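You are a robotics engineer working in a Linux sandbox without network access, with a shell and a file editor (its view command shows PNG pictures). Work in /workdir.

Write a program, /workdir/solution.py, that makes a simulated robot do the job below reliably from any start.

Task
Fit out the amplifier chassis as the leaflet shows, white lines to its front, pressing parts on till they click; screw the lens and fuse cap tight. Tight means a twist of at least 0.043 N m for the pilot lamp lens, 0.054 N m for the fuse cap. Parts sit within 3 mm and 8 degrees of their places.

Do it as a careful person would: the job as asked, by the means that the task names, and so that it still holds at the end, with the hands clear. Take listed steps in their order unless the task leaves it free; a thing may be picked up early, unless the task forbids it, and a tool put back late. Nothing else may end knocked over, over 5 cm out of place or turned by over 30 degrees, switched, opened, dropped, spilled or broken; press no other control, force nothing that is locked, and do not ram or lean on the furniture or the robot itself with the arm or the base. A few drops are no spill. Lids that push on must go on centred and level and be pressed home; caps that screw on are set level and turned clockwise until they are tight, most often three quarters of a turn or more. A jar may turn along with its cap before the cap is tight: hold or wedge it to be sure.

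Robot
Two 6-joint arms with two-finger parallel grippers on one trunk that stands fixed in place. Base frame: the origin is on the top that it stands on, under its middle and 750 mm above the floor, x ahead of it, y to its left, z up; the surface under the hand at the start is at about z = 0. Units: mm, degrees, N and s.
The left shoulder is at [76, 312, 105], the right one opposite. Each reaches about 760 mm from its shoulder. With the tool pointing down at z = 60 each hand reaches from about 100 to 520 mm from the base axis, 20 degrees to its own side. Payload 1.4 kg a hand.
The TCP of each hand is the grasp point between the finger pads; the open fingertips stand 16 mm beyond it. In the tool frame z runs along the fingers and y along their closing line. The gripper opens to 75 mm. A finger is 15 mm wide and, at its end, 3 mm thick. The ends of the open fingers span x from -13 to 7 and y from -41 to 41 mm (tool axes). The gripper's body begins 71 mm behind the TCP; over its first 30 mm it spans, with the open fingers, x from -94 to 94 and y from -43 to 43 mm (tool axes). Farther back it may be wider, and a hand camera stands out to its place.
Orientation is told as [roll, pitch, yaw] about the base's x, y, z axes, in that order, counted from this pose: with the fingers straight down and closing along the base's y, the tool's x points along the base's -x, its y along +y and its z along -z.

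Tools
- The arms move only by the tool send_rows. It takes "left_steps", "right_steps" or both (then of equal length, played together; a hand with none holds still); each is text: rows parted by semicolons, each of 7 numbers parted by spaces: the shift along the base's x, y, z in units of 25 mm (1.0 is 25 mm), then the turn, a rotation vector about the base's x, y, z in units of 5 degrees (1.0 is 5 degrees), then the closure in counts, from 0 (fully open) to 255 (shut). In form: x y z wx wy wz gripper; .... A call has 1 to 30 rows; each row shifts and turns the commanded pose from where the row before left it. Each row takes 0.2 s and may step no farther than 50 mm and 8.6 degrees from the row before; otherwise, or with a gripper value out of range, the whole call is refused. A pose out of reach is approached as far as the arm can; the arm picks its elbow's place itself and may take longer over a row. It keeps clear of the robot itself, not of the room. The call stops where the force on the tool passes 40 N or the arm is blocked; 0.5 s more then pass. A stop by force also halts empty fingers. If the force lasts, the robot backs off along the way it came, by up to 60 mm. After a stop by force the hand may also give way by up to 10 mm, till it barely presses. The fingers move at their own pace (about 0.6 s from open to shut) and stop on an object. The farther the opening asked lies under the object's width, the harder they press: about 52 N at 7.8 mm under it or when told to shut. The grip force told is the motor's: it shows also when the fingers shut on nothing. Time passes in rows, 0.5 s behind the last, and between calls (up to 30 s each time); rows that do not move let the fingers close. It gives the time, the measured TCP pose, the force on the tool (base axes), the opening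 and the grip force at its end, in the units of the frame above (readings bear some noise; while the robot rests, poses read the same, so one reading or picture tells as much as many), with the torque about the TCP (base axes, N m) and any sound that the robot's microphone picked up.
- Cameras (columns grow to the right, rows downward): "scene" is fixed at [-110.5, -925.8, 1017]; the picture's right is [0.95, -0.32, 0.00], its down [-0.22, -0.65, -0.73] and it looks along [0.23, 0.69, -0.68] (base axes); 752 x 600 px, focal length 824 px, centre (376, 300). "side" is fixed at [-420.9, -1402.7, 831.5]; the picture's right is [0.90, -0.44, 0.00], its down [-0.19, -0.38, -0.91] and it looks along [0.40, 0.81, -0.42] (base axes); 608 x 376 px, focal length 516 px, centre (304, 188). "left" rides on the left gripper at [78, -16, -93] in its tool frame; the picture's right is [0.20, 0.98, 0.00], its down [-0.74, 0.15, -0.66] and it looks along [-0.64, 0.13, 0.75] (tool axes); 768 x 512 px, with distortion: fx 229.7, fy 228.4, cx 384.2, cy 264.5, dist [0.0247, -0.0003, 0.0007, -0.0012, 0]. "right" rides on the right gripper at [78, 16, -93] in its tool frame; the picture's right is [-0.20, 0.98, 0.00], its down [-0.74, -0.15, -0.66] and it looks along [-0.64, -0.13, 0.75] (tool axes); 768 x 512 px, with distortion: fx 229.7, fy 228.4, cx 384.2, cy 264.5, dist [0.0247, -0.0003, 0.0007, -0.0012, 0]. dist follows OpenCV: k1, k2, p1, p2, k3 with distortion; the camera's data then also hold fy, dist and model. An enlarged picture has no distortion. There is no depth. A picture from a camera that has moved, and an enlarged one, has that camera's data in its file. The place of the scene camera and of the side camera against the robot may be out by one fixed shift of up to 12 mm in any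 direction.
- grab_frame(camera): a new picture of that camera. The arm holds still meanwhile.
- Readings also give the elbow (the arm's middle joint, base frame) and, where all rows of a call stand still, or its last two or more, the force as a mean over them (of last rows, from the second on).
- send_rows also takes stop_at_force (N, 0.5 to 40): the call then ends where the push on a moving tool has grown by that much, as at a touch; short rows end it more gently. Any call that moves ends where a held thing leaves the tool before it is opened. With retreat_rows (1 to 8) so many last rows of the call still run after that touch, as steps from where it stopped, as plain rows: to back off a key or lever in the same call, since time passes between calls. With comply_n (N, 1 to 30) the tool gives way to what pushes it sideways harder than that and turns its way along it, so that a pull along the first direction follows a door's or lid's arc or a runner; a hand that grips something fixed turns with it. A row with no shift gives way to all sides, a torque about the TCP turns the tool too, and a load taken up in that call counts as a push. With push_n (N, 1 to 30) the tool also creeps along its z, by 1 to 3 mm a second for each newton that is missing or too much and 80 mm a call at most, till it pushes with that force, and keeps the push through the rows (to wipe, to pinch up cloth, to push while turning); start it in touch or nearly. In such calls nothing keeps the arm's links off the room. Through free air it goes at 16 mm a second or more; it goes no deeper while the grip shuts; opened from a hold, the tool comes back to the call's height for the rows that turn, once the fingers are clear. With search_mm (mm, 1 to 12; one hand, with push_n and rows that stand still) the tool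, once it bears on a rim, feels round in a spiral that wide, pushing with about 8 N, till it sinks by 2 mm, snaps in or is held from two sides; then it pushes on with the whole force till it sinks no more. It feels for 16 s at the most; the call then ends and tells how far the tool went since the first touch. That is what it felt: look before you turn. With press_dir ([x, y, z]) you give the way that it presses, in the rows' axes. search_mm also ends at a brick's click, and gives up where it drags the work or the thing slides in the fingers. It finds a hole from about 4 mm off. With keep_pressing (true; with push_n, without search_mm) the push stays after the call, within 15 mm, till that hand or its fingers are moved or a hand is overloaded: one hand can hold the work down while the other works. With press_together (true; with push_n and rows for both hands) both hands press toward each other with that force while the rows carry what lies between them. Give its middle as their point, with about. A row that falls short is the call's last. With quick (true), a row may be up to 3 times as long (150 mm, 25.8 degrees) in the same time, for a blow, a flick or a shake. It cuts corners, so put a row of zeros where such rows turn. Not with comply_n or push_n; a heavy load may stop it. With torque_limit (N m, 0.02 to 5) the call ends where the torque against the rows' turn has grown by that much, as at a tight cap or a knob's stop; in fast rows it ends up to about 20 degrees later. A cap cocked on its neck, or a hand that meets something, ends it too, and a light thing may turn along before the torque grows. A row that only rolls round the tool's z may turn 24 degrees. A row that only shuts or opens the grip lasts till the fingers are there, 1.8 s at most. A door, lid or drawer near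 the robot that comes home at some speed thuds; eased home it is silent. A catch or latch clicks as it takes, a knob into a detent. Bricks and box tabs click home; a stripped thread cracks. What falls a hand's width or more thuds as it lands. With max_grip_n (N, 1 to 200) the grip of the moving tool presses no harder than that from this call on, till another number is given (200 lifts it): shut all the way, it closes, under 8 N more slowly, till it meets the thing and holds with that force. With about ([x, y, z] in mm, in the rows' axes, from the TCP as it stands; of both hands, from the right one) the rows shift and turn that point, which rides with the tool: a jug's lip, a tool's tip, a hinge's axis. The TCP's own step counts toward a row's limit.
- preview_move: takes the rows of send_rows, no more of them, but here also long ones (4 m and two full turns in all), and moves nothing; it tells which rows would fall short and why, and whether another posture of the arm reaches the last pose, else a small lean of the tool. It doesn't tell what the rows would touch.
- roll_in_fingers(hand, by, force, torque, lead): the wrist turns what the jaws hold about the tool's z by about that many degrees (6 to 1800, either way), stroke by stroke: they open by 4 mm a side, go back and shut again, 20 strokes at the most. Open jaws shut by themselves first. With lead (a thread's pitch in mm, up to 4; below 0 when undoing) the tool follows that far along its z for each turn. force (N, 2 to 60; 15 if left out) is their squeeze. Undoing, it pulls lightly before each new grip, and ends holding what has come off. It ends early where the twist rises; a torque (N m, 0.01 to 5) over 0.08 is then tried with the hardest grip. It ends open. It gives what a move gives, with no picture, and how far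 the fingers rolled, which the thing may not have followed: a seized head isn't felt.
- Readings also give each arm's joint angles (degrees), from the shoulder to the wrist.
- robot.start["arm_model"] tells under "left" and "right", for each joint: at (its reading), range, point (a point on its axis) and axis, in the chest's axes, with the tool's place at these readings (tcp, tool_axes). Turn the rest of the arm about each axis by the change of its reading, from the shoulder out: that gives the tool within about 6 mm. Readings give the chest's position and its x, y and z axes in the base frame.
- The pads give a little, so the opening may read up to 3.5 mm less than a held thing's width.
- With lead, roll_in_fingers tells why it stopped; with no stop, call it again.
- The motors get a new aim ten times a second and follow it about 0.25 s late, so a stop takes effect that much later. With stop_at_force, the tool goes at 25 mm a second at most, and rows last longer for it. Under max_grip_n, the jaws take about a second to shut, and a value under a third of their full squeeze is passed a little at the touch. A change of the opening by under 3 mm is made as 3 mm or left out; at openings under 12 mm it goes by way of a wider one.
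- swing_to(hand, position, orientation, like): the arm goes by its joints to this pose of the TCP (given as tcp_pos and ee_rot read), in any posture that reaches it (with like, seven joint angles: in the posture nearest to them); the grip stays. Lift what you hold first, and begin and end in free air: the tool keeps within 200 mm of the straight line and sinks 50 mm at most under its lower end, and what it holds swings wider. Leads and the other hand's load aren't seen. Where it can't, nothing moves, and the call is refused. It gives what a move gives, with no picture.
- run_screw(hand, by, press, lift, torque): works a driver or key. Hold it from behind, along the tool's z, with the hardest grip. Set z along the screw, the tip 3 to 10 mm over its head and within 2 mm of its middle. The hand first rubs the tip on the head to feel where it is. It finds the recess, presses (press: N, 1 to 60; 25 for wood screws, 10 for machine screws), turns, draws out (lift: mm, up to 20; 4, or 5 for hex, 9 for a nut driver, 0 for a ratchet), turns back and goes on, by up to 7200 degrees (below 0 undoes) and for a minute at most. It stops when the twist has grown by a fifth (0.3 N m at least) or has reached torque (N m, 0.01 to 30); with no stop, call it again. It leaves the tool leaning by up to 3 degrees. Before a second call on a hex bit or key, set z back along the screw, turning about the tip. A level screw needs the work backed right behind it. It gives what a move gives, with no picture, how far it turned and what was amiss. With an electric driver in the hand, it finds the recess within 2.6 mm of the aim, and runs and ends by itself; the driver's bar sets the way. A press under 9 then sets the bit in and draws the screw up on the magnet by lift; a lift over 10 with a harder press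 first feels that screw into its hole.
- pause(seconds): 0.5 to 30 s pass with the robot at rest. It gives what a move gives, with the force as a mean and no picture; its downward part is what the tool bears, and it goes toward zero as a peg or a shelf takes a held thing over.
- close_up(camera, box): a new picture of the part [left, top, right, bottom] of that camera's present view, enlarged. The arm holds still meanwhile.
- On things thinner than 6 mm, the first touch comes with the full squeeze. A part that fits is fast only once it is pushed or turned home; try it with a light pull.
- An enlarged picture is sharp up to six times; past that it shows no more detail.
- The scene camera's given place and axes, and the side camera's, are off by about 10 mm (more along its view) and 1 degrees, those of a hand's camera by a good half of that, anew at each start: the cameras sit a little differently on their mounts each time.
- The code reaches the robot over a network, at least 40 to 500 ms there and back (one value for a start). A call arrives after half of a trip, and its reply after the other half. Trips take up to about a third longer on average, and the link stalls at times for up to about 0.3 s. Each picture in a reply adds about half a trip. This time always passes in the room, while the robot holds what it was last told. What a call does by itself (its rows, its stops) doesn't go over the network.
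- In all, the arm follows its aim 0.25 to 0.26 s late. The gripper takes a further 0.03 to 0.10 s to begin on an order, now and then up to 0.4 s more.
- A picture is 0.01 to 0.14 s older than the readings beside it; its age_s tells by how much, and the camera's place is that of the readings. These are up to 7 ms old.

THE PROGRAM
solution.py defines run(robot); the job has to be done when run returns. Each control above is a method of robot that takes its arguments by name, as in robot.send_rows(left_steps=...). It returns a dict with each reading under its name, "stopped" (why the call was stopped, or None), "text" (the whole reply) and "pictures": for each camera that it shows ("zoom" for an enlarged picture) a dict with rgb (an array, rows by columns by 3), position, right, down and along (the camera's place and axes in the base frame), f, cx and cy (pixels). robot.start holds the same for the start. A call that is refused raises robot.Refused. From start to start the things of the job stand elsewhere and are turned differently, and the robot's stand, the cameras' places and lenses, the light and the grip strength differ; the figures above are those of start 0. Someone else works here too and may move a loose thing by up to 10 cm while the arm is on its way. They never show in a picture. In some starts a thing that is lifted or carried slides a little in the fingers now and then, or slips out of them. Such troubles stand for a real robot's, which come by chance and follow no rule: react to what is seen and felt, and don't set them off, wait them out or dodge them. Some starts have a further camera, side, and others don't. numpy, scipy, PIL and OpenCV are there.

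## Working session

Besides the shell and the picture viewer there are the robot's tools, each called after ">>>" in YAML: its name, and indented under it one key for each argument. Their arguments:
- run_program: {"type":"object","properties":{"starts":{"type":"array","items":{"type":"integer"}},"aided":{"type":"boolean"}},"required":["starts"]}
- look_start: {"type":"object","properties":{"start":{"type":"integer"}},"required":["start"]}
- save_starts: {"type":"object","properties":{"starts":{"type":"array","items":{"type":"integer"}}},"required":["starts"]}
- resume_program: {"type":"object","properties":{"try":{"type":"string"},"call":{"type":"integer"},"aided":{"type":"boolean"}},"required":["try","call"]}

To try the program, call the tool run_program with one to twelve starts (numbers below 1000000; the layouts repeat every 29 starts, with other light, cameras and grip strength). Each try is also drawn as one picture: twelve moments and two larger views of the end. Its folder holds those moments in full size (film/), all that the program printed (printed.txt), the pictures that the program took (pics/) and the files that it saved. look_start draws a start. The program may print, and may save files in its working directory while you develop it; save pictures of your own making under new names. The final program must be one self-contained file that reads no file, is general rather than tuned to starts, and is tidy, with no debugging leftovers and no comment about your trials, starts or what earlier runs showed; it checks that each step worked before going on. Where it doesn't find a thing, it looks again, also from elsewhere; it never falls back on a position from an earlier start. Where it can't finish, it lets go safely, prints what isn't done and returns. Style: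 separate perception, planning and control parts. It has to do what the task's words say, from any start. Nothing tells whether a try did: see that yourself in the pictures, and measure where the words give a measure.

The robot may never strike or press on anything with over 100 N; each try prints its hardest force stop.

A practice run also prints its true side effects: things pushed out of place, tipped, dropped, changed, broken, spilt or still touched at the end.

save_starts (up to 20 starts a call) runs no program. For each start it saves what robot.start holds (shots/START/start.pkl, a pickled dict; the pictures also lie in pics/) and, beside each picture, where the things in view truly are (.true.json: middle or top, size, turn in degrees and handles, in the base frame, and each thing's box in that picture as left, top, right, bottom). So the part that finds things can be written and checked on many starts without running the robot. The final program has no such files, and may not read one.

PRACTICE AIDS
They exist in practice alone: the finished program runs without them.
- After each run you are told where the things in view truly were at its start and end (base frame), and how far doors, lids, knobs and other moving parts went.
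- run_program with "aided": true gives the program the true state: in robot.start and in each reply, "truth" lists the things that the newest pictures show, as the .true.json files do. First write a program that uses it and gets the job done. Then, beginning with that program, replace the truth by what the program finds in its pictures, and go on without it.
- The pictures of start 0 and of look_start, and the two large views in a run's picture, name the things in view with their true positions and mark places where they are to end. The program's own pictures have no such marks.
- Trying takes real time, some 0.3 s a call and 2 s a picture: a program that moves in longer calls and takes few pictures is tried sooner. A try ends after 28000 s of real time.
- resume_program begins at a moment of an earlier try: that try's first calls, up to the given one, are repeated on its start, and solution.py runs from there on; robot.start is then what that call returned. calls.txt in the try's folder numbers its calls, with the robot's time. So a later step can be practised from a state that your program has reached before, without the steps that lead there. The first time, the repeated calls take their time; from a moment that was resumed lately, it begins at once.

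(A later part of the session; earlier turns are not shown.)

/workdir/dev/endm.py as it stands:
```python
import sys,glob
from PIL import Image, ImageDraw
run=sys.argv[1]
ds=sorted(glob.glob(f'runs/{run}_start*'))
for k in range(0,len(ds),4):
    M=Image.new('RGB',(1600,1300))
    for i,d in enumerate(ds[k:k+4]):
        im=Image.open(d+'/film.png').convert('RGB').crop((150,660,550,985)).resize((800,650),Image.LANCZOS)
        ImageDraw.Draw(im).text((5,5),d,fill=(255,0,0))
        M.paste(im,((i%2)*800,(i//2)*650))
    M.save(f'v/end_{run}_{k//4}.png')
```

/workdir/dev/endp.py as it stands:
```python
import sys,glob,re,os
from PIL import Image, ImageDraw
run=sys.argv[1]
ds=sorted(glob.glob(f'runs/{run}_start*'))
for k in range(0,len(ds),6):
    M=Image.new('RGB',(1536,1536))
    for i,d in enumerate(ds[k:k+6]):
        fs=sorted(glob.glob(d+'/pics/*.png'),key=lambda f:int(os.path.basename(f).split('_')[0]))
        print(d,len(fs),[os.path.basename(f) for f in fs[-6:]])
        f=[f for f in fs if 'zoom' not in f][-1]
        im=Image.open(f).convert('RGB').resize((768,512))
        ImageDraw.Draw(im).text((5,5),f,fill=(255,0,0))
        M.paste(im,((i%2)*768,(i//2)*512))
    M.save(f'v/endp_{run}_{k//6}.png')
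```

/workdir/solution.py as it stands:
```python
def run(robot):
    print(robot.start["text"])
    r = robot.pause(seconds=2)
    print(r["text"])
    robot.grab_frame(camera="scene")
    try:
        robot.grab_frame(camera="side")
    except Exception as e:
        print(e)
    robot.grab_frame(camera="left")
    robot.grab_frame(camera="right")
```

>>> resume_program:
  try: "035_start400"
  call: 953

```text
start 400: the program ran to its end; ended at 1555 s after 5 calls; force stops 0; side effects: amp knob3 is still touched; picture: runs/036_start400/film.png
truly, at the start (base frame, mm): mains fuse middle [217.0, 397.0, 25.0], turned -90.0 degrees; power tube middle [424.0, 591.0, 15.0], turned -155.0 degrees; power tube middle [219.0, 499.0, 25.0], turned -134.0 degrees; rectifier tube middle [291.0, 575.0, 25.0], turned 84.0 degrees; filter capacitor middle [331.0, 459.0, 46.0], turned -110.0 degrees; preamp tube middle [212.0, 449.0, 19.0], turned -85.0 degrees; preamp tube middle [229.0, 554.0, 19.0], turned -107.0 degrees; preamp tube middle [326.0, 403.0, 37.0], turned -34.0 degrees; tube shield middle [224.0, -245.0, 21.0], turned 163.0 degrees; tube shield middle [339.0, -237.0, 41.0], turned -90.0 degrees; tube shield middle [345.0, -308.0, 21.0], turned 124.0 degrees; fuse cap middle [192.0, -194.0, 22.0], turned -119.0 degrees; pilot lamp lens middle [339.0, -134.0, 17.0], turned -90.0 degrees; amplifier knob middle [305.0, -80.0, 18.0], turned -77.0 degrees; amplifier knob middle [276.0, -145.0, 18.0], turned -125.0 degrees; amplifier knob middle [325.0, -183.0, 18.0], turned -42.0 degrees
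truly, at the end (base frame, mm): power tube middle [310.0, 228.0, 99.0], turned -90.0 degrees; power tube middle [310.0, 290.0, 99.0], turned -90.0 degrees; rectifier tube middle [310.0, 166.0, 104.0], turned -90.0 degrees; filter capacitor middle [254.0, 146.0, 95.0], turned -90.0 degrees; preamp tube middle [256.0, 315.0, 88.0], turned 27.0 degrees; tube shield middle [256.0, 263.0, 91.0], turned 135.0 degrees; tube shield middle [256.0, 315.0, 91.0], turned -14.0 degrees; tube shield middle [256.0, 211.0, 91.0], turned 47.0 degrees; fuse cap middle [200.0, -10.0, 83.0], turned 69.0 degrees; pilot lamp lens middle [200.0, 55.0, 67.0], turned -50.0 degrees; amplifier knob middle [305.0, -80.0, 18.0], turned -77.0 degrees; amplifier knob middle [200.0, 267.0, 71.0], turned -89.0 degrees; amplifier knob middle [200.0, 219.0, 71.0], turned -92.0 degrees; amplifier knob middle [211.0, 193.0, 96.0], turned -90.0 degrees; amplifier knob middle [200.0, 315.0, 71.0], turned -90.0 degrees; amplifier chassis middle [260.0, 150.0, 63.0], turned -90.0 degrees
t: 1551.6
left_tcp_pos: [170.5, 428.8, 200.1]
left_ee_rot: [0.1, -20.3, 49.7]
left_force: [-0.2, -0.5, -0.5]
left_moment: [0.01, 0.02, 0.01]
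left_finger_gap: 34.9
left_gripper_force: 0.2
left_joint angles: [-49.2, -27.7, 0.0, 107.6, 79.8, 90.3, 0.5]
left_elbow: [-7.2, 222.1, 339.0]
right_tcp_pos: [187.5, 215.0, 135.2]
right_ee_rot: [2.2, -26.6, 74.2]
right_force: [-1.1, -3.4, 5.5]
right_moment: [0.16, -0.04, 0.03]
right_finger_gap: 18.1
right_gripper_force: 55.5
right_joint angles: [75.5, 55.8, 0.0, 20.6, 77.0, 88.4, 1.2]
right_elbow: [120.2, -69.0, 252.9]
right joints allow a turn about the tool's z of: [120.0, -120.0]
chest position: [0.0, 0.2, 105.1]
chest axes: [[1.0, 0.0, 0.0], [0.0, 1.0, 0.0], [0.0, 0.0, 1.0]]
t: 1554.2
left_tcp_pos: [170.5, 428.8, 200.2]
left_ee_rot: [0.1, -20.3, 49.7]
left_force: [-0.6, 0.2, 0.0]
left_mean force: [0.03, -0.19, -0.2]
left_moment: [0.0, -0.02, 0.0]
left_finger_gap: 34.9
left_gripper_force: 0.0
left_joint angles: [-49.2, -27.7, 0.0, 107.6, 79.8, 90.3, 0.5]
left_elbow: [-7.2, 222.1, 339.0]
right_tcp_pos: [187.8, 216.7, 123.7]
right_ee_rot: [2.2, -25.6, 74.1]
right_force: [-1.0, -2.6, -1.4]
right_mean force: [-0.63, -2.95, -1.16]
right_moment: [0.27, -0.07, -0.02]
right_finger_gap: 18.1
right_gripper_force: 54.9
right_joint angles: [75.5, 56.6, 0.0, 21.6, 76.2, 88.4, 1.2]
right_elbow: [120.1, -67.0, 250.1]
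chest position: [0.0, 0.2, 105.1]
chest axes: [[1.0, 0.0, 0.0], [0.0, 1.0, 0.0], [0.0, 0.0, 1.0]]
```

>>> resume_program:
  try: "035_start400"
  call: 958

```text
start 400: the program ran to its end; ended at 1564 s after 5 calls; force stops 0; side effects: amp knob3 is still touched; picture: runs/037_start400/film.png
truly, at the start (base frame, mm): mains fuse middle [217.0, 397.0, 25.0], turned -90.0 degrees; power tube middle [424.0, 591.0, 15.0], turned -155.0 degrees; power tube middle [219.0, 499.0, 25.0], turned -134.0 degrees; rectifier tube middle [291.0, 575.0, 25.0], turned 84.0 degrees; filter capacitor middle [331.0, 459.0, 46.0], turned -110.0 degrees; preamp tube middle [212.0, 449.0, 19.0], turned -85.0 degrees; preamp tube middle [229.0, 554.0, 19.0], turned -107.0 degrees; preamp tube middle [326.0, 403.0, 37.0], turned -34.0 degrees; tube shield middle [224.0, -245.0, 21.0], turned 163.0 degrees; tube shield middle [339.0, -237.0, 41.0], turned -90.0 degrees; tube shield middle [345.0, -308.0, 21.0], turned 124.0 degrees; fuse cap middle [192.0, -194.0, 22.0], turned -119.0 degrees; pilot lamp lens middle [339.0, -134.0, 17.0], turned -90.0 degrees; amplifier knob middle [305.0, -80.0, 18.0], turned -77.0 degrees; amplifier knob middle [276.0, -145.0, 18.0], turned -125.0 degrees; amplifier knob middle [325.0, -183.0, 18.0], turned -42.0 degrees
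truly, at the end (base frame, mm): power tube middle [310.0, 228.0, 99.0], turned -90.0 degrees; power tube middle [310.0, 290.0, 99.0], turned -90.0 degrees; rectifier tube middle [310.0, 166.0, 104.0], turned -90.0 degrees; filter capacitor middle [254.0, 146.0, 95.0], turned -90.0 degrees; preamp tube middle [256.0, 315.0, 88.0], turned 27.0 degrees; tube shield middle [256.0, 263.0, 91.0], turned 135.0 degrees; tube shield middle [256.0, 315.0, 91.0], turned -14.0 degrees; tube shield middle [256.0, 211.0, 91.0], turned 47.0 degrees; fuse cap middle [200.0, -10.0, 83.0], turned 69.0 degrees; pilot lamp lens middle [200.0, 55.0, 67.0], turned -50.0 degrees; amplifier knob middle [305.0, -80.0, 18.0], turned -77.0 degrees; amplifier knob middle [200.0, 267.0, 71.0], turned -89.0 degrees; amplifier knob middle [200.0, 219.0, 71.0], turned -92.0 degrees; amplifier knob middle [158.0, -118.0, 34.0], turned -3.0 degrees; amplifier knob middle [200.0, 315.0, 71.0], turned -90.0 degrees; adding machine zero key middle [379.0, -151.0, 32.0], slid to -0.0 (shut 0.0, open 3.0)
truly, parts that move: adding machine zero key slides from 0 (shut) to 3 (open) mm: -0 at the start, -0 to -0 on the way, -0 at the end
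t: 1561.1
left_tcp_pos: [162.4, 429.3, 214.2]
left_ee_rot: [0.2, -20.3, 49.8]
left_force: [0.0, -0.5, -0.4]
left_moment: [0.02, 0.02, 0.02]
left_finger_gap: 34.9
left_gripper_force: 0.2
left_joint angles: [-51.5, -27.4, 0.0, 103.9, 83.2, 89.6, -1.6]
left_elbow: [-3.2, 221.1, 339.0]
right_tcp_pos: [139.0, -96.0, 51.9]
right_ee_rot: [-6.6, -9.3, 162.6]
right_force: [0.4, 1.5, 1.1]
right_moment: [-0.01, -0.02, 0.0]
right_finger_gap: 18.1
right_gripper_force: 55.5
right_joint angles: [73.2, -16.2, 0.0, 134.5, 54.9, 80.8, -88.4]
right_elbow: [44.2, -351.0, 358.9]
right joints allow a turn about the tool's z of: [230.0, -20.0]
chest position: [0.0, 0.2, 105.1]
chest axes: [[1.0, 0.0, 0.0], [0.0, 1.0, 0.0], [0.0, 0.0, 1.0]]
t: 1563.7
left_tcp_pos: [162.4, 429.3, 214.3]
left_ee_rot: [0.2, -20.3, 49.8]
left_force: [-0.5, 0.2, 0.1]
left_mean force: [0.15, -0.24, -0.15]
left_moment: [0.0, -0.02, 0.01]
left_finger_gap: 34.9
left_gripper_force: 0.0
left_joint angles: [-51.5, -27.4, 0.0, 103.9, 83.2, 89.6, -1.6]
left_elbow: [-3.2, 221.1, 339.0]
right_tcp_pos: [139.0, -96.1, 51.9]
right_ee_rot: [-6.6, -9.4, 162.6]
right_force: [-0.3, 1.0, -0.1]
right_mean force: [0.19, 0.27, 0.06]
right_moment: [-0.03, 0.01, -0.02]
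right_finger_gap: 18.1
right_gripper_force: 55.1
right_joint angles: [73.2, -16.2, 0.0, 134.5, 55.0, 80.7, -88.4]
right_elbow: [44.2, -351.0, 358.9]
chest position: [0.0, 0.2, 105.1]
chest axes: [[1.0, 0.0, 0.0], [0.0, 1.0, 0.0], [0.0, 0.0, 1.0]]
```

```bash
cd /workdir; cp bak/solution_v15.py solution.py; cmp solution.py bak/solution_v15_check.py && echo restored; grep -n "met something" -B32 -A12 solution.py
```

```text
restored
2704-        if move.seated and part.kind.line and not part.line_seen:
2705-            part.line_hidden = not cell.look_for_line(arm, part)
2706-            return None
2707-        tool = shifted(turned(before.T, rotvec(align(before.axis, part.axis)), before.middle), part.middle - before.middle) @ move.grip
2708-        if (norm(part.middle - before.middle) > 8 or angle_between(part.axis, before.axis) > 12
2709-                or not self.allows(move, tool) or not self.allows(move, move.tool_at_end(inv(tool) @ part.T))):
2710-            return None
2711-        arm.aim = arm.read
2712-        arm.glide(tool @ back)
2713-        return tool
2714-
2715-    def nudge(self, move, tool):
2716-        """Moves a lying part with the closed fingertips."""
2717-        arm, part, before = move.arm, move.part, move.part.T
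2718-        part.nudges.append((part.middle, unit(move.place[:3, 3] - before[:3, 3])))
2719-        first, *others = [shifted(tool, shift) for shift in move.stroke]
2720-        if arm.close_in(first):
2721-            arm.glide(*others, stride=2.0)
2722-        part.T = move.place
2723-        self.cell.get_clear(arm)
2724-        if not self.cell.look_again(arm, part):
2725-            part.T = before
2726-            if not self.cell.look_again(arm, part):
2727-                self.cell.look_round_for(part)
2728-        if part.blocked_ways:
2729-            part.failures.append((arm.name, tool))
2730-
2731-    def take(self, move, tool):
2732-        """Grips and lifts the part."""
2733-        arm, part = move.arm, move.part
2734-        try:
2735-            if not arm.close_in(tool):
2736:                raise Setback(f"the fingers met something on their way to the {part.kind.name}")
2737-            self.grip(move)
2738-        except Setback:
2739-            part.failures.append((arm.name, tool))
2740-            raise
2741-        part.line_seen, part.line_hidden = part.line_seen and part.tilt < 30, False
2742-        part.history.append(part.T)
2743-        part.likeness, part.doubts = 1.0, 0
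2744-        arm.glide(*way_out(self.cell.clearance(arm), arm.tool, part), stride=6.0)
2745-
2746-    # -- putting down
2747-
2748-    def bring(self, move, height):
```

>>> run_program:
  starts: [406,408,409,410,413,414,416,417,418,419,420,424]

```text
start 406: the program ran to its end; ended at 1754 s after 1039 calls; force stops 0; side effects: none; picture: runs/038_start406/film.png
truly, at the start (base frame, mm): mains fuse middle [217.0, 347.0, 25.0], turned -90.0 degrees; power tube middle [416.0, 348.0, 16.0], turned -5.0 degrees; power tube middle [417.0, 586.0, 16.0], turned -165.0 degrees; rectifier tube middle [275.0, 530.0, 25.0], turned 125.0 degrees; filter capacitor middle [216.0, 414.0, 25.0], turned 41.0 degrees; preamp tube middle [270.0, 452.0, 42.0], turned -90.0 degrees; preamp tube middle [206.0, 528.0, 19.0], turned -173.0 degrees; preamp tube middle [216.0, 473.0, 19.0], turned -31.0 degrees; tube shield middle [227.0, -267.0, 21.0], turned -52.0 degrees; tube shield middle [339.0, -287.0, 41.0], turned -90.0 degrees; tube shield middle [339.0, -339.0, 41.0], turned -90.0 degrees; fuse cap middle [166.0, -270.0, 22.0], turned 172.0 degrees; pilot lamp lens middle [232.0, -184.0, 17.0], turned 0.0 degrees; amplifier knob middle [327.0, -145.0, 18.0], turned -45.0 degrees; amplifier knob middle [329.0, -224.0, 18.0], turned -97.0 degrees; amplifier knob middle [276.0, -243.0, 18.0], turned -80.0 degrees
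truly, at the end (base frame, mm): power tube middle [310.0, 240.0, 99.0], turned -90.0 degrees; power tube middle [310.0, 178.0, 99.0], turned -90.0 degrees; rectifier tube middle [310.0, 116.0, 104.0], turned -90.0 degrees; filter capacitor middle [254.0, 96.0, 95.0], turned -90.0 degrees; preamp tube middle [256.0, 265.0, 88.0], turned -45.0 degrees; preamp tube middle [256.0, 161.0, 88.0], turned 41.0 degrees; preamp tube middle [256.0, 213.0, 88.0], turned 103.0 degrees; tube shield middle [256.0, 161.0, 91.0], turned 121.0 degrees; tube shield middle [256.0, 265.0, 91.0], turned -120.0 degrees; tube shield middle [256.0, 213.0, 91.0], turned 90.0 degrees; fuse cap middle [200.0, -60.0, 83.0], turned -13.0 degrees; pilot lamp lens middle [200.0, 5.0, 67.0], turned 179.0 degrees; amplifier knob middle [200.0, 265.0, 71.0], turned -90.0 degrees; amplifier knob middle [200.0, 169.0, 71.0], turned -90.0 degrees; amplifier knob middle [200.0, 217.0, 71.0], turned -91.0 degrees; amplifier knob middle [200.0, 121.0, 71.0], turned -91.0 degrees
All parts are fitted.

start 408: the program ran to its end; ended at 1629 s after 919 calls; force stops 0; side effects: none; picture: runs/038_start408/film.png
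truly, at the start (base frame, mm): mains fuse middle [217.0, 347.0, 25.0], turned -90.0 degrees; power tube middle [331.0, 467.0, 51.0], turned -65.0 degrees; power tube middle [296.0, 342.0, 49.0], turned 168.0 degrees; rectifier tube middle [228.0, 401.0, 24.0], turned -39.0 degrees; filter capacitor middle [331.0, 409.0, 46.0], turned -110.0 degrees; preamp tube middle [229.0, 548.0, 19.0], turned -21.0 degrees; preamp tube middle [271.0, 538.0, 19.0], turned -115.0 degrees; preamp tube middle [208.0, 496.0, 19.0], turned 61.0 degrees; tube shield middle [339.0, -235.0, 41.0], turned -90.0 degrees; tube shield middle [231.0, -280.0, 21.0], turned -165.0 degrees; tube shield middle [206.0, -186.0, 21.0], turned 169.0 degrees; fuse cap middle [193.0, -134.0, 22.0], turned -48.0 degrees; pilot lamp lens middle [339.0, -184.0, 17.0], turned -90.0 degrees; amplifier knob middle [276.0, -147.0, 18.0], turned -70.0 degrees; amplifier knob middle [257.0, -197.0, 18.0], turned -62.0 degrees; amplifier knob middle [276.0, -243.0, 18.0], turned -80.0 degrees
truly, at the end (base frame, mm): power tube middle [310.0, 240.0, 99.0], turned -90.0 degrees; power tube middle [310.0, 178.0, 99.0], turned -90.0 degrees; rectifier tube middle [310.0, 116.0, 104.0], turned -90.0 degrees; filter capacitor middle [254.0, 96.0, 95.0], turned -90.0 degrees; preamp tube middle [256.0, 213.0, 88.0], turned -137.0 degrees; tube shield middle [256.0, 265.0, 91.0], turned -120.0 degrees; tube shield middle [256.0, 213.0, 91.0], turned -164.0 degrees; tube shield middle [256.0, 161.0, 91.0], turned 149.0 degrees; fuse cap middle [200.0, -60.0, 83.0], turned -173.0 degrees; pilot lamp lens middle [200.0, 5.0, 67.0], turned 153.0 degrees; amplifier knob middle [200.0, 265.0, 71.0], turned -89.0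 degrees; amplifier knob middle [200.0, 217.0, 71.0], turned -90.0 degrees; amplifier knob middle [200.0, 169.0, 71.0], turned -89.0 degrees; amplifier knob middle [200.0, 121.0, 71.0], turned -89.0 degrees; amplifier knob middle [200.0, 73.0, 71.0], turned -89.0 degrees; letter middle [268.0, -450.0, 2.0], turned -178.0 degrees
All parts are fitted.

start 409: the program ran to its end; ended at 1710 s after 968 calls; force stops 0; side effects: none; picture: runs/038_start409/film.png
truly, at the start (base frame, mm): mains fuse middle [216.0, 446.0, 25.0], turned -93.0 degrees; power tube middle [388.0, 678.0, 16.0], turned 38.0 degrees; power tube middle [331.0, 451.0, 51.0], turned -120.0 degrees; rectifier tube middle [211.0, 551.0, 25.0], turned 125.0 degrees; filter capacitor middle [220.0, 614.0, 25.0], turned 141.0 degrees; preamp tube middle [282.0, 601.0, 19.0], turned -131.0 degrees; preamp tube middle [299.0, 645.0, 19.0], turned 168.0 degrees; preamp tube middle [225.0, 496.0, 19.0], turned 86.0 degrees; tube shield middle [219.0, -156.0, 21.0], turned -75.0 degrees; tube shield middle [339.0, -187.0, 41.0], turned -90.0 degrees; tube shield middle [351.0, -260.0, 21.0], turned -169.0 degrees; fuse cap middle [184.0, -27.0, 22.0], turned 23.0 degrees; pilot lamp lens middle [321.0, -41.0, 17.0], turned 91.0 degrees; amplifier knob middle [282.0, -73.0, 18.0], turned 143.0 degrees; amplifier knob middle [231.0, -88.0, 18.0], turned 48.0 degrees; amplifier knob middle [276.0, -143.0, 18.0], turned -80.0 degrees
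truly, at the end (base frame, mm): power tube middle [310.0, 278.0, 99.0], turned -90.0 degrees; power tube middle [310.0, 340.0, 99.0], turned -90.0 degrees; rectifier tube middle [310.0, 216.0, 104.0], turned -90.0 degrees; filter capacitor middle [254.0, 196.0, 95.0], turned -90.0 degrees; preamp tube middle [256.0, 261.0, 88.0], turned 125.0 degrees; preamp tube middle [256.0, 365.0, 88.0], turned -34.0 degrees; tube shield middle [256.0, 261.0, 91.0], turned -58.0 degrees; tube shield middle [256.0, 365.0, 91.0], turned -31.0 degrees; tube shield middle [256.0, 313.0, 91.0], turned 123.0 degrees; fuse cap middle [200.0, 40.0, 83.0], turned -168.0 degrees; pilot lamp lens middle [200.0, 105.0, 67.0], turned 152.0 degrees; amplifier knob middle [200.0, 365.0, 71.0], turned -88.0 degrees; amplifier knob middle [200.0, 317.0, 71.0], turned -89.0 degrees; amplifier knob middle [200.0, 269.0, 71.0], turned -90.0 degrees; amplifier knob middle [200.0, 221.0, 71.0], turned -90.0 degrees; amplifier knob middle [200.0, 173.0, 71.0], turned -91.0 degrees
All parts are fitted.

start 410: the program ran to its end; ended at 1658 s after 1012 calls; force stops 0; side effects: none; picture: runs/038_start410/film.png
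truly, at the start (base frame, mm): mains fuse middle [217.0, 447.0, 25.0], turned -90.0 degrees; power tube middle [276.0, 634.0, 24.0], turned 122.0 degrees; power tube middle [331.0, 451.0, 51.0], turned -120.0 degrees; rectifier tube middle [210.0, 726.0, 16.0], turned -83.0 degrees; filter capacitor middle [331.0, 509.0, 46.0], turned -110.0 degrees; preamp tube middle [230.0, 588.0, 19.0], turned -89.0 degrees; preamp tube middle [209.0, 539.0, 19.0], turned 18.0 degrees; preamp tube middle [333.0, 679.0, 10.0], turned 114.0 degrees; tube shield middle [339.0, -135.0, 41.0], turned -90.0 degrees; tube shield middle [305.0, -186.0, 21.0], turned 151.0 degrees; tube shield middle [215.0, -110.0, 21.0], turned -35.0 degrees; fuse cap middle [348.0, -235.0, 22.0], turned 16.0 degrees; pilot lamp lens middle [312.0, -29.0, 17.0], turned -22.0 degrees; amplifier knob middle [231.0, -42.0, 18.0], turned 150.0 degrees; amplifier knob middle [276.0, -95.0, 18.0], turned -125.0 degrees; amplifier knob middle [276.0, -143.0, 18.0], turned -80.0 degrees
truly, at the end (base frame, mm): power tube middle [310.0, 278.0, 99.0], turned -91.0 degrees; power tube middle [310.0, 340.0, 99.0], turned -90.0 degrees; rectifier tube middle [310.0, 216.0, 104.0], turned -89.0 degrees; filter capacitor middle [254.0, 196.0, 95.0], turned -89.0 degrees; tube shield middle [256.0, 365.0, 91.0], turned -15.0 degrees; tube shield middle [256.0, 261.0, 91.0], turned -109.0 degrees; tube shield middle [256.0, 313.0, 91.0], turned -17.0 degrees; fuse cap middle [200.0, 40.0, 83.0], turned 138.0 degrees; pilot lamp lens middle [200.0, 105.0, 67.0], turned -49.0 degrees; amplifier knob middle [200.0, 365.0, 71.0], turned -88.0 degrees; amplifier knob middle [200.0, 317.0, 71.0], turned -90.0 degrees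; amplifier knob middle [200.0, 269.0, 71.0], turned -90.0 degrees; amplifier knob middle [200.0, 221.0, 71.0], turned -91.0 degrees; amplifier knob middle [200.0, 173.0, 71.0], turned -90.0 degrees; letter middle [268.0, -350.0, 2.0], turned -178.0 degrees; letter middle [268.0, -350.0, 1.0], turned -180.0 degrees
shield: the shield has left the fingers
All parts are fitted.

start 413: the program ran to its end; ended at 1486 s after 912 calls; force stops 0; side effects: none; picture: runs/038_start413/film.png
truly, at the start (base frame, mm): mains fuse middle [217.0, 297.0, 25.0], turned -90.0 degrees; power tube middle [191.0, 394.0, 24.0], turned 96.0 degrees; power tube middle [331.0, 301.0, 51.0], turned -120.0 degrees; rectifier tube middle [331.0, 475.0, 56.0], turned -75.0 degrees; filter capacitor middle [246.0, 488.0, 25.0], turned -36.0 degrees; preamp tube middle [208.0, 423.0, 19.0], turned -90.0 degrees; preamp tube middle [212.0, 334.0, 19.0], turned -145.0 degrees; preamp tube middle [270.0, 302.0, 42.0], turned -90.0 degrees; tube shield middle [339.0, -285.0, 41.0], turned -90.0 degrees; tube shield middle [339.0, -337.0, 41.0], turned -90.0 degrees; tube shield middle [207.0, -296.0, 21.0], turned 17.0 degrees; pilot lamp lens middle [339.0, -234.0, 17.0], turned -90.0 degrees; amplifier knob middle [318.0, -196.0, 18.0], turned 171.0 degrees; amplifier knob middle [276.0, -293.0, 18.0], turned -80.0 degrees; amplifier knob middle [265.0, -384.0, 18.0], turned -92.0 degrees; amplifier knob middle [215.0, -344.0, 18.0], turned -50.0 degrees
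truly, at the end (base frame, mm): power tube middle [310.0, 128.0, 99.0], turned -91.0 degrees; power tube middle [310.0, 190.0, 99.0], turned -91.0 degrees; rectifier tube middle [310.0, 66.0, 104.0], turned -90.0 degrees; filter capacitor middle [254.0, 46.0, 95.0], turned -89.0 degrees; preamp tube middle [256.0, 163.0, 88.0], turned -96.0 degrees; preamp tube middle [256.0, 111.0, 88.0], turned -139.0 degrees; preamp tube middle [256.0, 215.0, 88.0], turned -45.0 degrees; tube shield middle [256.0, 215.0, 91.0], turned -86.0 degrees; tube shield middle [256.0, 163.0, 91.0], turned 120.0 degrees; tube shield middle [256.0, 111.0, 91.0], turned 165.0 degrees; pilot lamp lens middle [200.0, -45.0, 67.0], turned 115.0 degrees; amplifier knob middle [200.0, 23.0, 71.0], turned -90.0 degrees; amplifier knob middle [200.0, 119.0, 71.0], turned -89.0 degrees; amplifier knob middle [200.0, 167.0, 71.0], turned -90.0 degrees; amplifier knob middle [200.0, 71.0, 71.0], turned -90.0 degrees; amplifier knob middle [200.0, 215.0, 71.0], turned -91.0 degrees
shield: the shield has left the fingers
All parts are fitted.

start 414: the program ran to its end; ended at 1688 s after 892 calls; force stops 0; side effects: none; picture: runs/038_start414/film.png
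truly, at the start (base frame, mm): mains fuse middle [217.0, 347.0, 25.0], turned -90.0 degrees; power tube middle [250.0, 491.0, 24.0], turned 72.0 degrees; power tube middle [331.0, 351.0, 51.0], turned -120.0 degrees; rectifier tube middle [329.0, 615.0, 16.0], turned 114.0 degrees; filter capacitor middle [331.0, 409.0, 46.0], turned -110.0 degrees; preamp tube middle [254.0, 533.0, 19.0], turned -63.0 degrees; preamp tube middle [201.0, 435.0, 19.0], turned -175.0 degrees; preamp tube middle [231.0, 401.0, 19.0], turned 156.0 degrees; tube shield middle [228.0, -277.0, 21.0], turned 66.0 degrees; tube shield middle [339.0, -287.0, 41.0], turned -90.0 degrees; tube shield middle [339.0, -339.0, 41.0], turned -90.0 degrees; fuse cap middle [208.0, -206.0, 22.0], turned 67.0 degrees; pilot lamp lens middle [227.0, -126.0, 17.0], turned -121.0 degrees; amplifier knob middle [334.0, -212.0, 18.0], turned -93.0 degrees; amplifier knob middle [272.0, -176.0, 18.0], turned -146.0 degrees; amplifier knob middle [298.0, -258.0, 18.0], turned -37.0 degrees
truly, at the end (base frame, mm): power tube middle [310.0, 178.0, 99.0], turned -93.0 degrees; power tube middle [310.0, 240.0, 99.0], turned -91.0 degrees; rectifier tube middle [310.0, 116.0, 104.0], turned -91.0 degrees; filter capacitor middle [254.0, 96.0, 95.0], turned -87.0 degrees; preamp tube middle [256.0, 213.0, 88.0], turned -161.0 degrees; preamp tube middle [256.0, 265.0, 88.0], turned 38.0 degrees; tube shield middle [256.0, 161.0, 91.0], turned -151.0 degrees; tube shield middle [256.0, 213.0, 91.0], turned -104.0 degrees; tube shield middle [256.0, 265.0, 91.0], turned -105.0 degrees; fuse cap middle [200.0, -60.0, 83.0], turned -128.0 degrees; pilot lamp lens middle [200.0, 5.0, 67.0], turned 122.0 degrees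; amplifier knob middle [200.0, 265.0, 71.0], turned -90.0 degrees; amplifier knob middle [200.0, 217.0, 71.0], turned -91.0 degrees; amplifier knob middle [200.0, 169.0, 71.0], turned -90.0 degrees; amplifier knob middle [200.0, 121.0, 71.0], turned -91.0 degrees; amplifier knob middle [200.0, 73.0, 71.0], turned -89.0 degrees
All parts are fitted.

start 416: the program ran to its end; ended at 1761 s after 1026 calls; force stops 0; side effects: none; picture: runs/038_start416/film.png
truly, at the start (base frame, mm): mains fuse middle [217.0, 347.0, 25.0], turned -90.0 degrees; power tube middle [284.0, 613.0, 16.0], turned -121.0 degrees; power tube middle [380.0, 480.0, 16.0], turned 13.0 degrees; rectifier tube middle [202.0, 455.0, 24.0], turned 63.0 degrees; filter capacitor middle [229.0, 399.0, 25.0], turned -32.0 degrees; preamp tube middle [287.0, 507.0, 19.0], turned 178.0 degrees; preamp tube middle [236.0, 512.0, 19.0], turned -70.0 degrees; preamp tube middle [270.0, 352.0, 42.0], turned -90.0 degrees; tube shield middle [232.0, -259.0, 21.0], turned -171.0 degrees; tube shield middle [339.0, -287.0, 41.0], turned -90.0 degrees; tube shield middle [339.0, -339.0, 41.0], turned -90.0 degrees; fuse cap middle [135.0, -11.0, 22.0], turned -58.0 degrees; pilot lamp lens middle [339.0, -184.0, 17.0], turned -90.0 degrees; amplifier knob middle [307.0, -139.0, 18.0], turned 155.0 degrees; amplifier knob middle [275.0, -219.0, 18.0], turned 175.0 degrees; amplifier knob middle [320.0, -241.0, 18.0], turned 159.0 degrees
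truly, at the end (base frame, mm): power tube middle [310.0, 240.0, 99.0], turned -89.0 degrees; power tube middle [310.0, 178.0, 99.0], turned -90.0 degrees; rectifier tube middle [310.0, 116.0, 104.0], turned -91.0 degrees; filter capacitor middle [254.0, 96.0, 95.0], turned -89.0 degrees; preamp tube middle [256.0, 161.0, 88.0], turned 56.0 degrees; preamp tube middle [256.0, 213.0, 88.0], turned 176.0 degrees; preamp tube middle [256.0, 265.0, 88.0], turned -45.0 degrees; tube shield middle [256.0, 161.0, 91.0], turned 150.0 degrees; tube shield middle [256.0, 265.0, 91.0], turned -88.0 degrees; tube shield middle [256.0, 213.0, 91.0], turned -78.0 degrees; fuse cap middle [200.0, -60.0, 83.0], turned 29.0 degrees; pilot lamp lens middle [200.0, 5.0, 67.0], turned -149.0 degrees; amplifier knob middle [200.0, 265.0, 71.0], turned -90.0 degrees; amplifier knob middle [200.0, 217.0, 71.0], turned -90.0 degrees; amplifier knob middle [200.0, 169.0, 71.0], turned -90.0 degrees; amplifier knob middle [200.0, 121.0, 71.0], turned -91.0 degrees
All parts are fitted.

start 417: the program ran to its end; ended at 1594 s after 951 calls; force stops 0; side effects: none; picture: runs/038_start417/film.png
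truly, at the start (base frame, mm): mains fuse middle [217.0, 397.0, 25.0], turned -90.0 degrees; power tube middle [331.0, 517.0, 51.0], turned -65.0 degrees; power tube middle [331.0, 401.0, 51.0], turned -120.0 degrees; rectifier tube middle [281.0, 585.0, 25.0], turned 175.0 degrees; filter capacitor middle [331.0, 459.0, 46.0], turned -110.0 degrees; preamp tube middle [233.0, 521.0, 19.0], turned 164.0 degrees; preamp tube middle [231.0, 577.0, 19.0], turned 152.0 degrees; preamp tube middle [210.0, 431.0, 19.0], turned -73.0 degrees; tube shield middle [339.0, -185.0, 41.0], turned -90.0 degrees; tube shield middle [339.0, -237.0, 41.0], turned -90.0 degrees; tube shield middle [182.0, -311.0, 22.0], turned -3.0 degrees; fuse cap middle [217.0, -87.0, 22.0], turned -90.0 degrees; pilot lamp lens middle [329.0, -79.0, 17.0], turned -112.0 degrees; amplifier knob middle [276.0, -97.0, 18.0], turned -70.0 degrees; amplifier knob middle [225.0, -149.0, 18.0], turned 92.0 degrees; amplifier knob middle [236.0, -280.0, 18.0], turned 92.0 degrees
truly, at the end (base frame, mm): power tube middle [310.0, 228.0, 99.0], turned -91.0 degrees; power tube middle [310.0, 290.0, 99.0], turned -90.0 degrees; rectifier tube middle [310.0, 166.0, 104.0], turned -89.0 degrees; filter capacitor middle [254.0, 146.0, 95.0], turned -89.0 degrees; preamp tube middle [256.0, 263.0, 88.0], turned 66.0 degrees; preamp tube middle [256.0, 315.0, 88.0], turned -79.0 degrees; preamp tube middle [256.0, 211.0, 88.0], turned -40.0 degrees; tube shield middle [256.0, 315.0, 91.0], turned -60.0 degrees; tube shield middle [256.0, 263.0, 91.0], turned -29.0 degrees; tube shield middle [256.0, 211.0, 91.0], turned -132.0 degrees; fuse cap middle [200.0, -10.0, 83.0], turned 147.0 degrees; pilot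 lamp lens middle [200.0, 55.0, 67.0], turned -50.0 degrees; amplifier knob middle [200.0, 315.0, 71.0], turned -90.0 degrees; amplifier knob middle [200.0, 219.0, 71.0], turned -89.0 degrees; amplifier knob middle [200.0, 267.0, 71.0], turned -91.0 degrees; amplifier knob middle [200.0, 171.0, 71.0], turned -92.0 degrees
All parts are fitted.

start 418: the program ran to its end; ended at 1456 s after 810 calls; force stops 0; side effects: none; picture: runs/038_start418/film.png
truly, at the start (base frame, mm): mains fuse middle [217.0, 447.0, 25.0], turned -90.0 degrees; power tube middle [331.0, 567.0, 51.0], turned -65.0 degrees; power tube middle [331.0, 451.0, 51.0], turned -120.0 degrees; rectifier tube middle [331.0, 625.0, 56.0], turned -75.0 degrees; filter capacitor middle [331.0, 509.0, 46.0], turned -110.0 degrees; preamp tube middle [226.0, 545.0, 19.0], turned -34.0 degrees; preamp tube middle [238.0, 499.0, 19.0], turned -171.0 degrees; preamp tube middle [223.0, 642.0, 19.0], turned -95.0 degrees; tube shield middle [339.0, -135.0, 41.0], turned -90.0 degrees; tube shield middle [339.0, -187.0, 41.0], turned -90.0 degrees; tube shield middle [219.0, -268.0, 20.0], turned -8.0 degrees; fuse cap middle [210.0, -222.0, 22.0], turned 25.0 degrees; pilot lamp lens middle [339.0, -84.0, 17.0], turned -90.0 degrees; amplifier knob middle [292.0, -33.0, 18.0], turned 35.0 degrees; amplifier knob middle [239.0, -101.0, 18.0], turned -29.0 degrees; amplifier knob middle [276.0, -143.0, 18.0], turned -80.0 degrees
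truly, at the end (base frame, mm): power tube middle [310.0, 278.0, 99.0], turned -90.0 degrees; power tube middle [310.0, 340.0, 99.0], turned -90.0 degrees; rectifier tube middle [310.0, 216.0, 104.0], turned -90.0 degrees; filter capacitor middle [254.0, 196.0, 95.0], turned -92.0 degrees; preamp tube middle [256.0, 313.0, 88.0], turned -34.0 degrees; tube shield middle [256.0, 365.0, 91.0], turned -15.0 degrees; tube shield middle [256.0, 313.0, 91.0], turned 47.0 degrees; tube shield middle [256.0, 261.0, 91.0], turned 151.0 degrees; fuse cap middle [200.0, 40.0, 83.0], turned -148.0 degrees; pilot lamp lens middle [200.0, 105.0, 67.0], turned -108.0 degrees; amplifier knob middle [200.0, 365.0, 71.0], turned -89.0 degrees; amplifier knob middle [200.0, 269.0, 71.0], turned -92.0 degrees; amplifier knob middle [200.0, 221.0, 71.0], turned -90.0 degrees; amplifier knob middle [200.0, 317.0, 71.0], turned -90.0 degrees; amplifier knob middle [200.0, 173.0, 71.0], turned -88.0 degrees; letter middle [269.0, -354.0, 2.0], turned -176.0 degrees
All parts are fitted.

start 419: the program ran to its end; ended at 2081 s after 1154 calls; force stops 0; side effects: none; picture: runs/038_start419/film.png
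truly, at the start (base frame, mm): power tube middle [207.0, 532.0, 25.0], turned 146.0 degrees; power tube middle [231.0, 722.0, 16.0], turned -93.0 degrees; rectifier tube middle [273.0, 623.0, 25.0], turned 57.0 degrees; filter capacitor middle [216.0, 582.0, 25.0], turned -131.0 degrees; preamp tube middle [215.0, 487.0, 19.0], turned -79.0 degrees; preamp tube middle [270.0, 502.0, 42.0], turned -90.0 degrees; preamp tube middle [286.0, 415.0, 19.0], turned -85.0 degrees; tube shield middle [339.0, -135.0, 41.0], turned -90.0 degrees; tube shield middle [339.0, -187.0, 41.0], turned -90.0 degrees; tube shield middle [339.0, -239.0, 41.0], turned -90.0 degrees; fuse cap middle [193.0, -223.0, 22.0], turned 5.0 degrees; pilot lamp lens middle [339.0, -84.0, 17.0], turned -90.0 degrees; amplifier knob middle [276.0, -47.0, 18.0], turned -70.0 degrees; amplifier knob middle [276.0, -95.0, 18.0], turned -125.0 degrees; amplifier knob middle [276.0, -143.0, 18.0], turned -80.0 degrees; amplifier knob middle [257.0, -195.0, 18.0], turned 112.0 degrees
truly, at the end (base frame, mm): power tube middle [310.0, 340.0, 99.0], turned -89.0 degrees; power tube middle [310.0, 278.0, 99.0], turned -89.0 degrees; rectifier tube middle [310.0, 216.0, 104.0], turned -90.0 degrees; filter capacitor middle [254.0, 196.0, 95.0], turned -89.0 degrees; preamp tube middle [256.0, 365.0, 88.0], turned -45.0 degrees; preamp tube middle [256.0, 261.0, 88.0], turned 170.0 degrees; tube shield middle [256.0, 365.0, 91.0], turned 149.0 degrees; tube shield middle [256.0, 313.0, 91.0], turned 15.0 degrees; tube shield middle [256.0, 261.0, 91.0], turned 0.0 degrees; fuse cap middle [200.0, 40.0, 83.0], turned -169.0 degrees; pilot lamp lens middle [200.0, 105.0, 67.0], turned 3.0 degrees;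 amplifier knob middle [200.0, 365.0, 71.0], turned -89.0 degrees; amplifier knob middle [200.0, 317.0, 71.0], turned -90.0 degrees; amplifier knob middle [200.0, 269.0, 71.0], turned -91.0 degrees; amplifier knob middle [200.0, 221.0, 71.0], turned -89.0 degrees; amplifier knob middle [200.0, 173.0, 71.0], turned -90.0 degrees
All parts are fitted.

start 420: the program ran to its end; ended at 1567 s after 917 calls; force stops 0; side effects: none; picture: runs/038_start420/film.png
truly, at the start (base frame, mm): mains fuse middle [217.0, 397.0, 25.0], turned -90.0 degrees; power tube middle [331.0, 517.0, 51.0], turned -65.0 degrees; power tube middle [331.0, 401.0, 51.0], turned -120.0 degrees; rectifier tube middle [331.0, 575.0, 56.0], turned -75.0 degrees; filter capacitor middle [258.0, 555.0, 27.0], turned 36.0 degrees; preamp tube middle [209.0, 557.0, 19.0], turned -41.0 degrees; preamp tube middle [236.0, 425.0, 19.0], turned -162.0 degrees; preamp tube middle [201.0, 470.0, 19.0], turned -179.0 degrees; tube shield middle [339.0, -185.0, 41.0], turned -90.0 degrees; tube shield middle [232.0, -276.0, 21.0], turned -116.0 degrees; tube shield middle [181.0, -174.0, 21.0], turned -112.0 degrees; fuse cap middle [143.0, 17.0, 22.0], turned 122.0 degrees; pilot lamp lens middle [339.0, -134.0, 17.0], turned -90.0 degrees; amplifier knob middle [295.0, -91.0, 18.0], turned 128.0 degrees; amplifier knob middle [276.0, -145.0, 18.0], turned -125.0 degrees; amplifier knob middle [276.0, -193.0, 18.0], turned -80.0 degrees
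truly, at the end (base frame, mm): power tube middle [310.0, 290.0, 99.0], turned -91.0 degrees; power tube middle [310.0, 228.0, 99.0], turned -90.0 degrees; rectifier tube middle [310.0, 166.0, 104.0], turned -91.0 degrees; filter capacitor middle [254.0, 146.0, 95.0], turned -90.0 degrees; preamp tube middle [256.0, 315.0, 88.0], turned -129.0 degrees; preamp tube middle [256.0, 211.0, 88.0], turned -57.0 degrees; preamp tube middle [256.0, 263.0, 88.0], turned -55.0 degrees; tube shield middle [256.0, 315.0, 91.0], turned -60.0 degrees; tube shield middle [256.0, 263.0, 91.0], turned -60.0 degrees; tube shield middle [256.0, 211.0, 91.0], turned -76.0 degrees; fuse cap middle [200.0, -10.0, 83.0], turned 173.0 degrees; pilot lamp lens middle [200.0, 55.0, 67.0], turned -57.0 degrees; amplifier knob middle [200.0, 315.0, 71.0], turned -88.0 degrees; amplifier knob middle [200.0, 267.0, 71.0], turned -90.0 degrees; amplifier knob middle [200.0, 219.0, 71.0], turned -90.0 degrees; amplifier knob middle [200.0, 171.0, 71.0], turned -91.0 degrees
All parts are fitted.

start 424: the program ran to its end; ended at 1489 s after 914 calls; force stops 0; side effects: none; picture: runs/038_start424/film.png
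truly, at the start (base frame, mm): mains fuse middle [217.0, 397.0, 25.0], turned -90.0 degrees; power tube middle [331.0, 517.0, 51.0], turned -65.0 degrees; power tube middle [254.0, 574.0, 25.0], turned 3.0 degrees; rectifier tube middle [331.0, 575.0, 56.0], turned -75.0 degrees; filter capacitor middle [331.0, 459.0, 46.0], turned -110.0 degrees; preamp tube middle [207.0, 435.0, 19.0], turned -42.0 degrees; preamp tube middle [220.0, 516.0, 19.0], turned 17.0 degrees; preamp tube middle [309.0, 397.0, 37.0], turned 137.0 degrees; tube shield middle [339.0, -185.0, 41.0], turned -90.0 degrees; tube shield middle [339.0, -237.0, 41.0], turned -90.0 degrees; tube shield middle [366.0, -307.0, 18.0], turned 111.0 degrees; fuse cap middle [188.0, -131.0, 22.0], turned -105.0 degrees; pilot lamp lens middle [263.0, -88.0, 17.0], turned -40.0 degrees; amplifier knob middle [323.0, -88.0, 18.0], turned -13.0 degrees; amplifier knob middle [228.0, -155.0, 18.0], turned -13.0 degrees; amplifier knob middle [223.0, -229.0, 18.0], turned -94.0 degrees
truly, at the end (base frame, mm): power tube middle [310.0, 290.0, 99.0], turned -91.0 degrees; power tube middle [310.0, 228.0, 99.0], turned -93.0 degrees; rectifier tube middle [310.0, 166.0, 104.0], turned -90.0 degrees; filter capacitor middle [254.0, 146.0, 95.0], turned -88.0 degrees; preamp tube middle [256.0, 211.0, 88.0], turned -56.0 degrees; preamp tube middle [256.0, 263.0, 88.0], turned 101.0 degrees; preamp tube middle [256.0, 315.0, 88.0], turned -169.0 degrees; tube shield middle [256.0, 315.0, 91.0], turned -29.0 degrees; tube shield middle [256.0, 263.0, 91.0], turned -45.0 degrees; tube shield middle [256.0, 211.0, 91.0], turned 3.0 degrees; fuse cap middle [200.0, -10.0, 83.0], turned 77.0 degrees; pilot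 lamp lens middle [200.0, 55.0, 67.0], turned -154.0 degrees; amplifier knob middle [200.0, 123.0, 71.0], turned -89.0 degrees; amplifier knob middle [200.0, 267.0, 71.0], turned -90.0 degrees; amplifier knob middle [200.0, 171.0, 71.0], turned -90.0 degrees; amplifier knob middle [200.0, 219.0, 71.0], turned -89.0 degrees
shield: the fingers met something on their way to the shield
All parts are fitted.
```

```bash
cd /workdir; cmp solution.py bak/solution_v15.py && echo "solution.py is the final file"; for d in runs/038_start*; do echo "== $d: $(cat $d/printed.txt | tr '\n' '|')"; done; python3 dev/endm.py 038; python3 dev/endp.py 038 | cut -c1-40
```

```text
solution.py is the final file
== runs/038_start406: All parts are fitted.|
== runs/038_start408: All parts are fitted.|
== runs/038_start409: All parts are fitted.|
== runs/038_start410: shield: the shield has left the fingers|All parts are fitted.|
== runs/038_start413: shield: the shield has left the fingers|All parts are fitted.|
== runs/038_start414: All parts are fitted.|
== runs/038_start416: All parts are fitted.|
== runs/038_start417: All parts are fitted.|
== runs/038_start418: All parts are fitted.|
== runs/038_start419: All parts are fitted.|
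== runs/038_start420: All parts are fitted.|
== runs/038_start424: shield: the fingers met something on their way to the shield|All parts are fitted.|
runs/038_start406 269 ['1075_right.png',
runs/038_start408 247 ['953_right.png', 
runs/038_start409 241 ['1002_left.png', 
runs/038_start410 249 ['1051_left.png', 
runs/038_start413 243 ['949_right.png', 
runs/038_start414 229 ['922_right.png', 
runs/038_start416 275 ['1060_right.png',
runs/038_start417 253 ['988_left.png', '
runs/038_start418 213 ['847_left.png', '
runs/038_start419 321 ['1199_left.png', 
runs/038_start420 227 ['952_left.png', '
runs/038_start424 231 ['945_left.png', '
```

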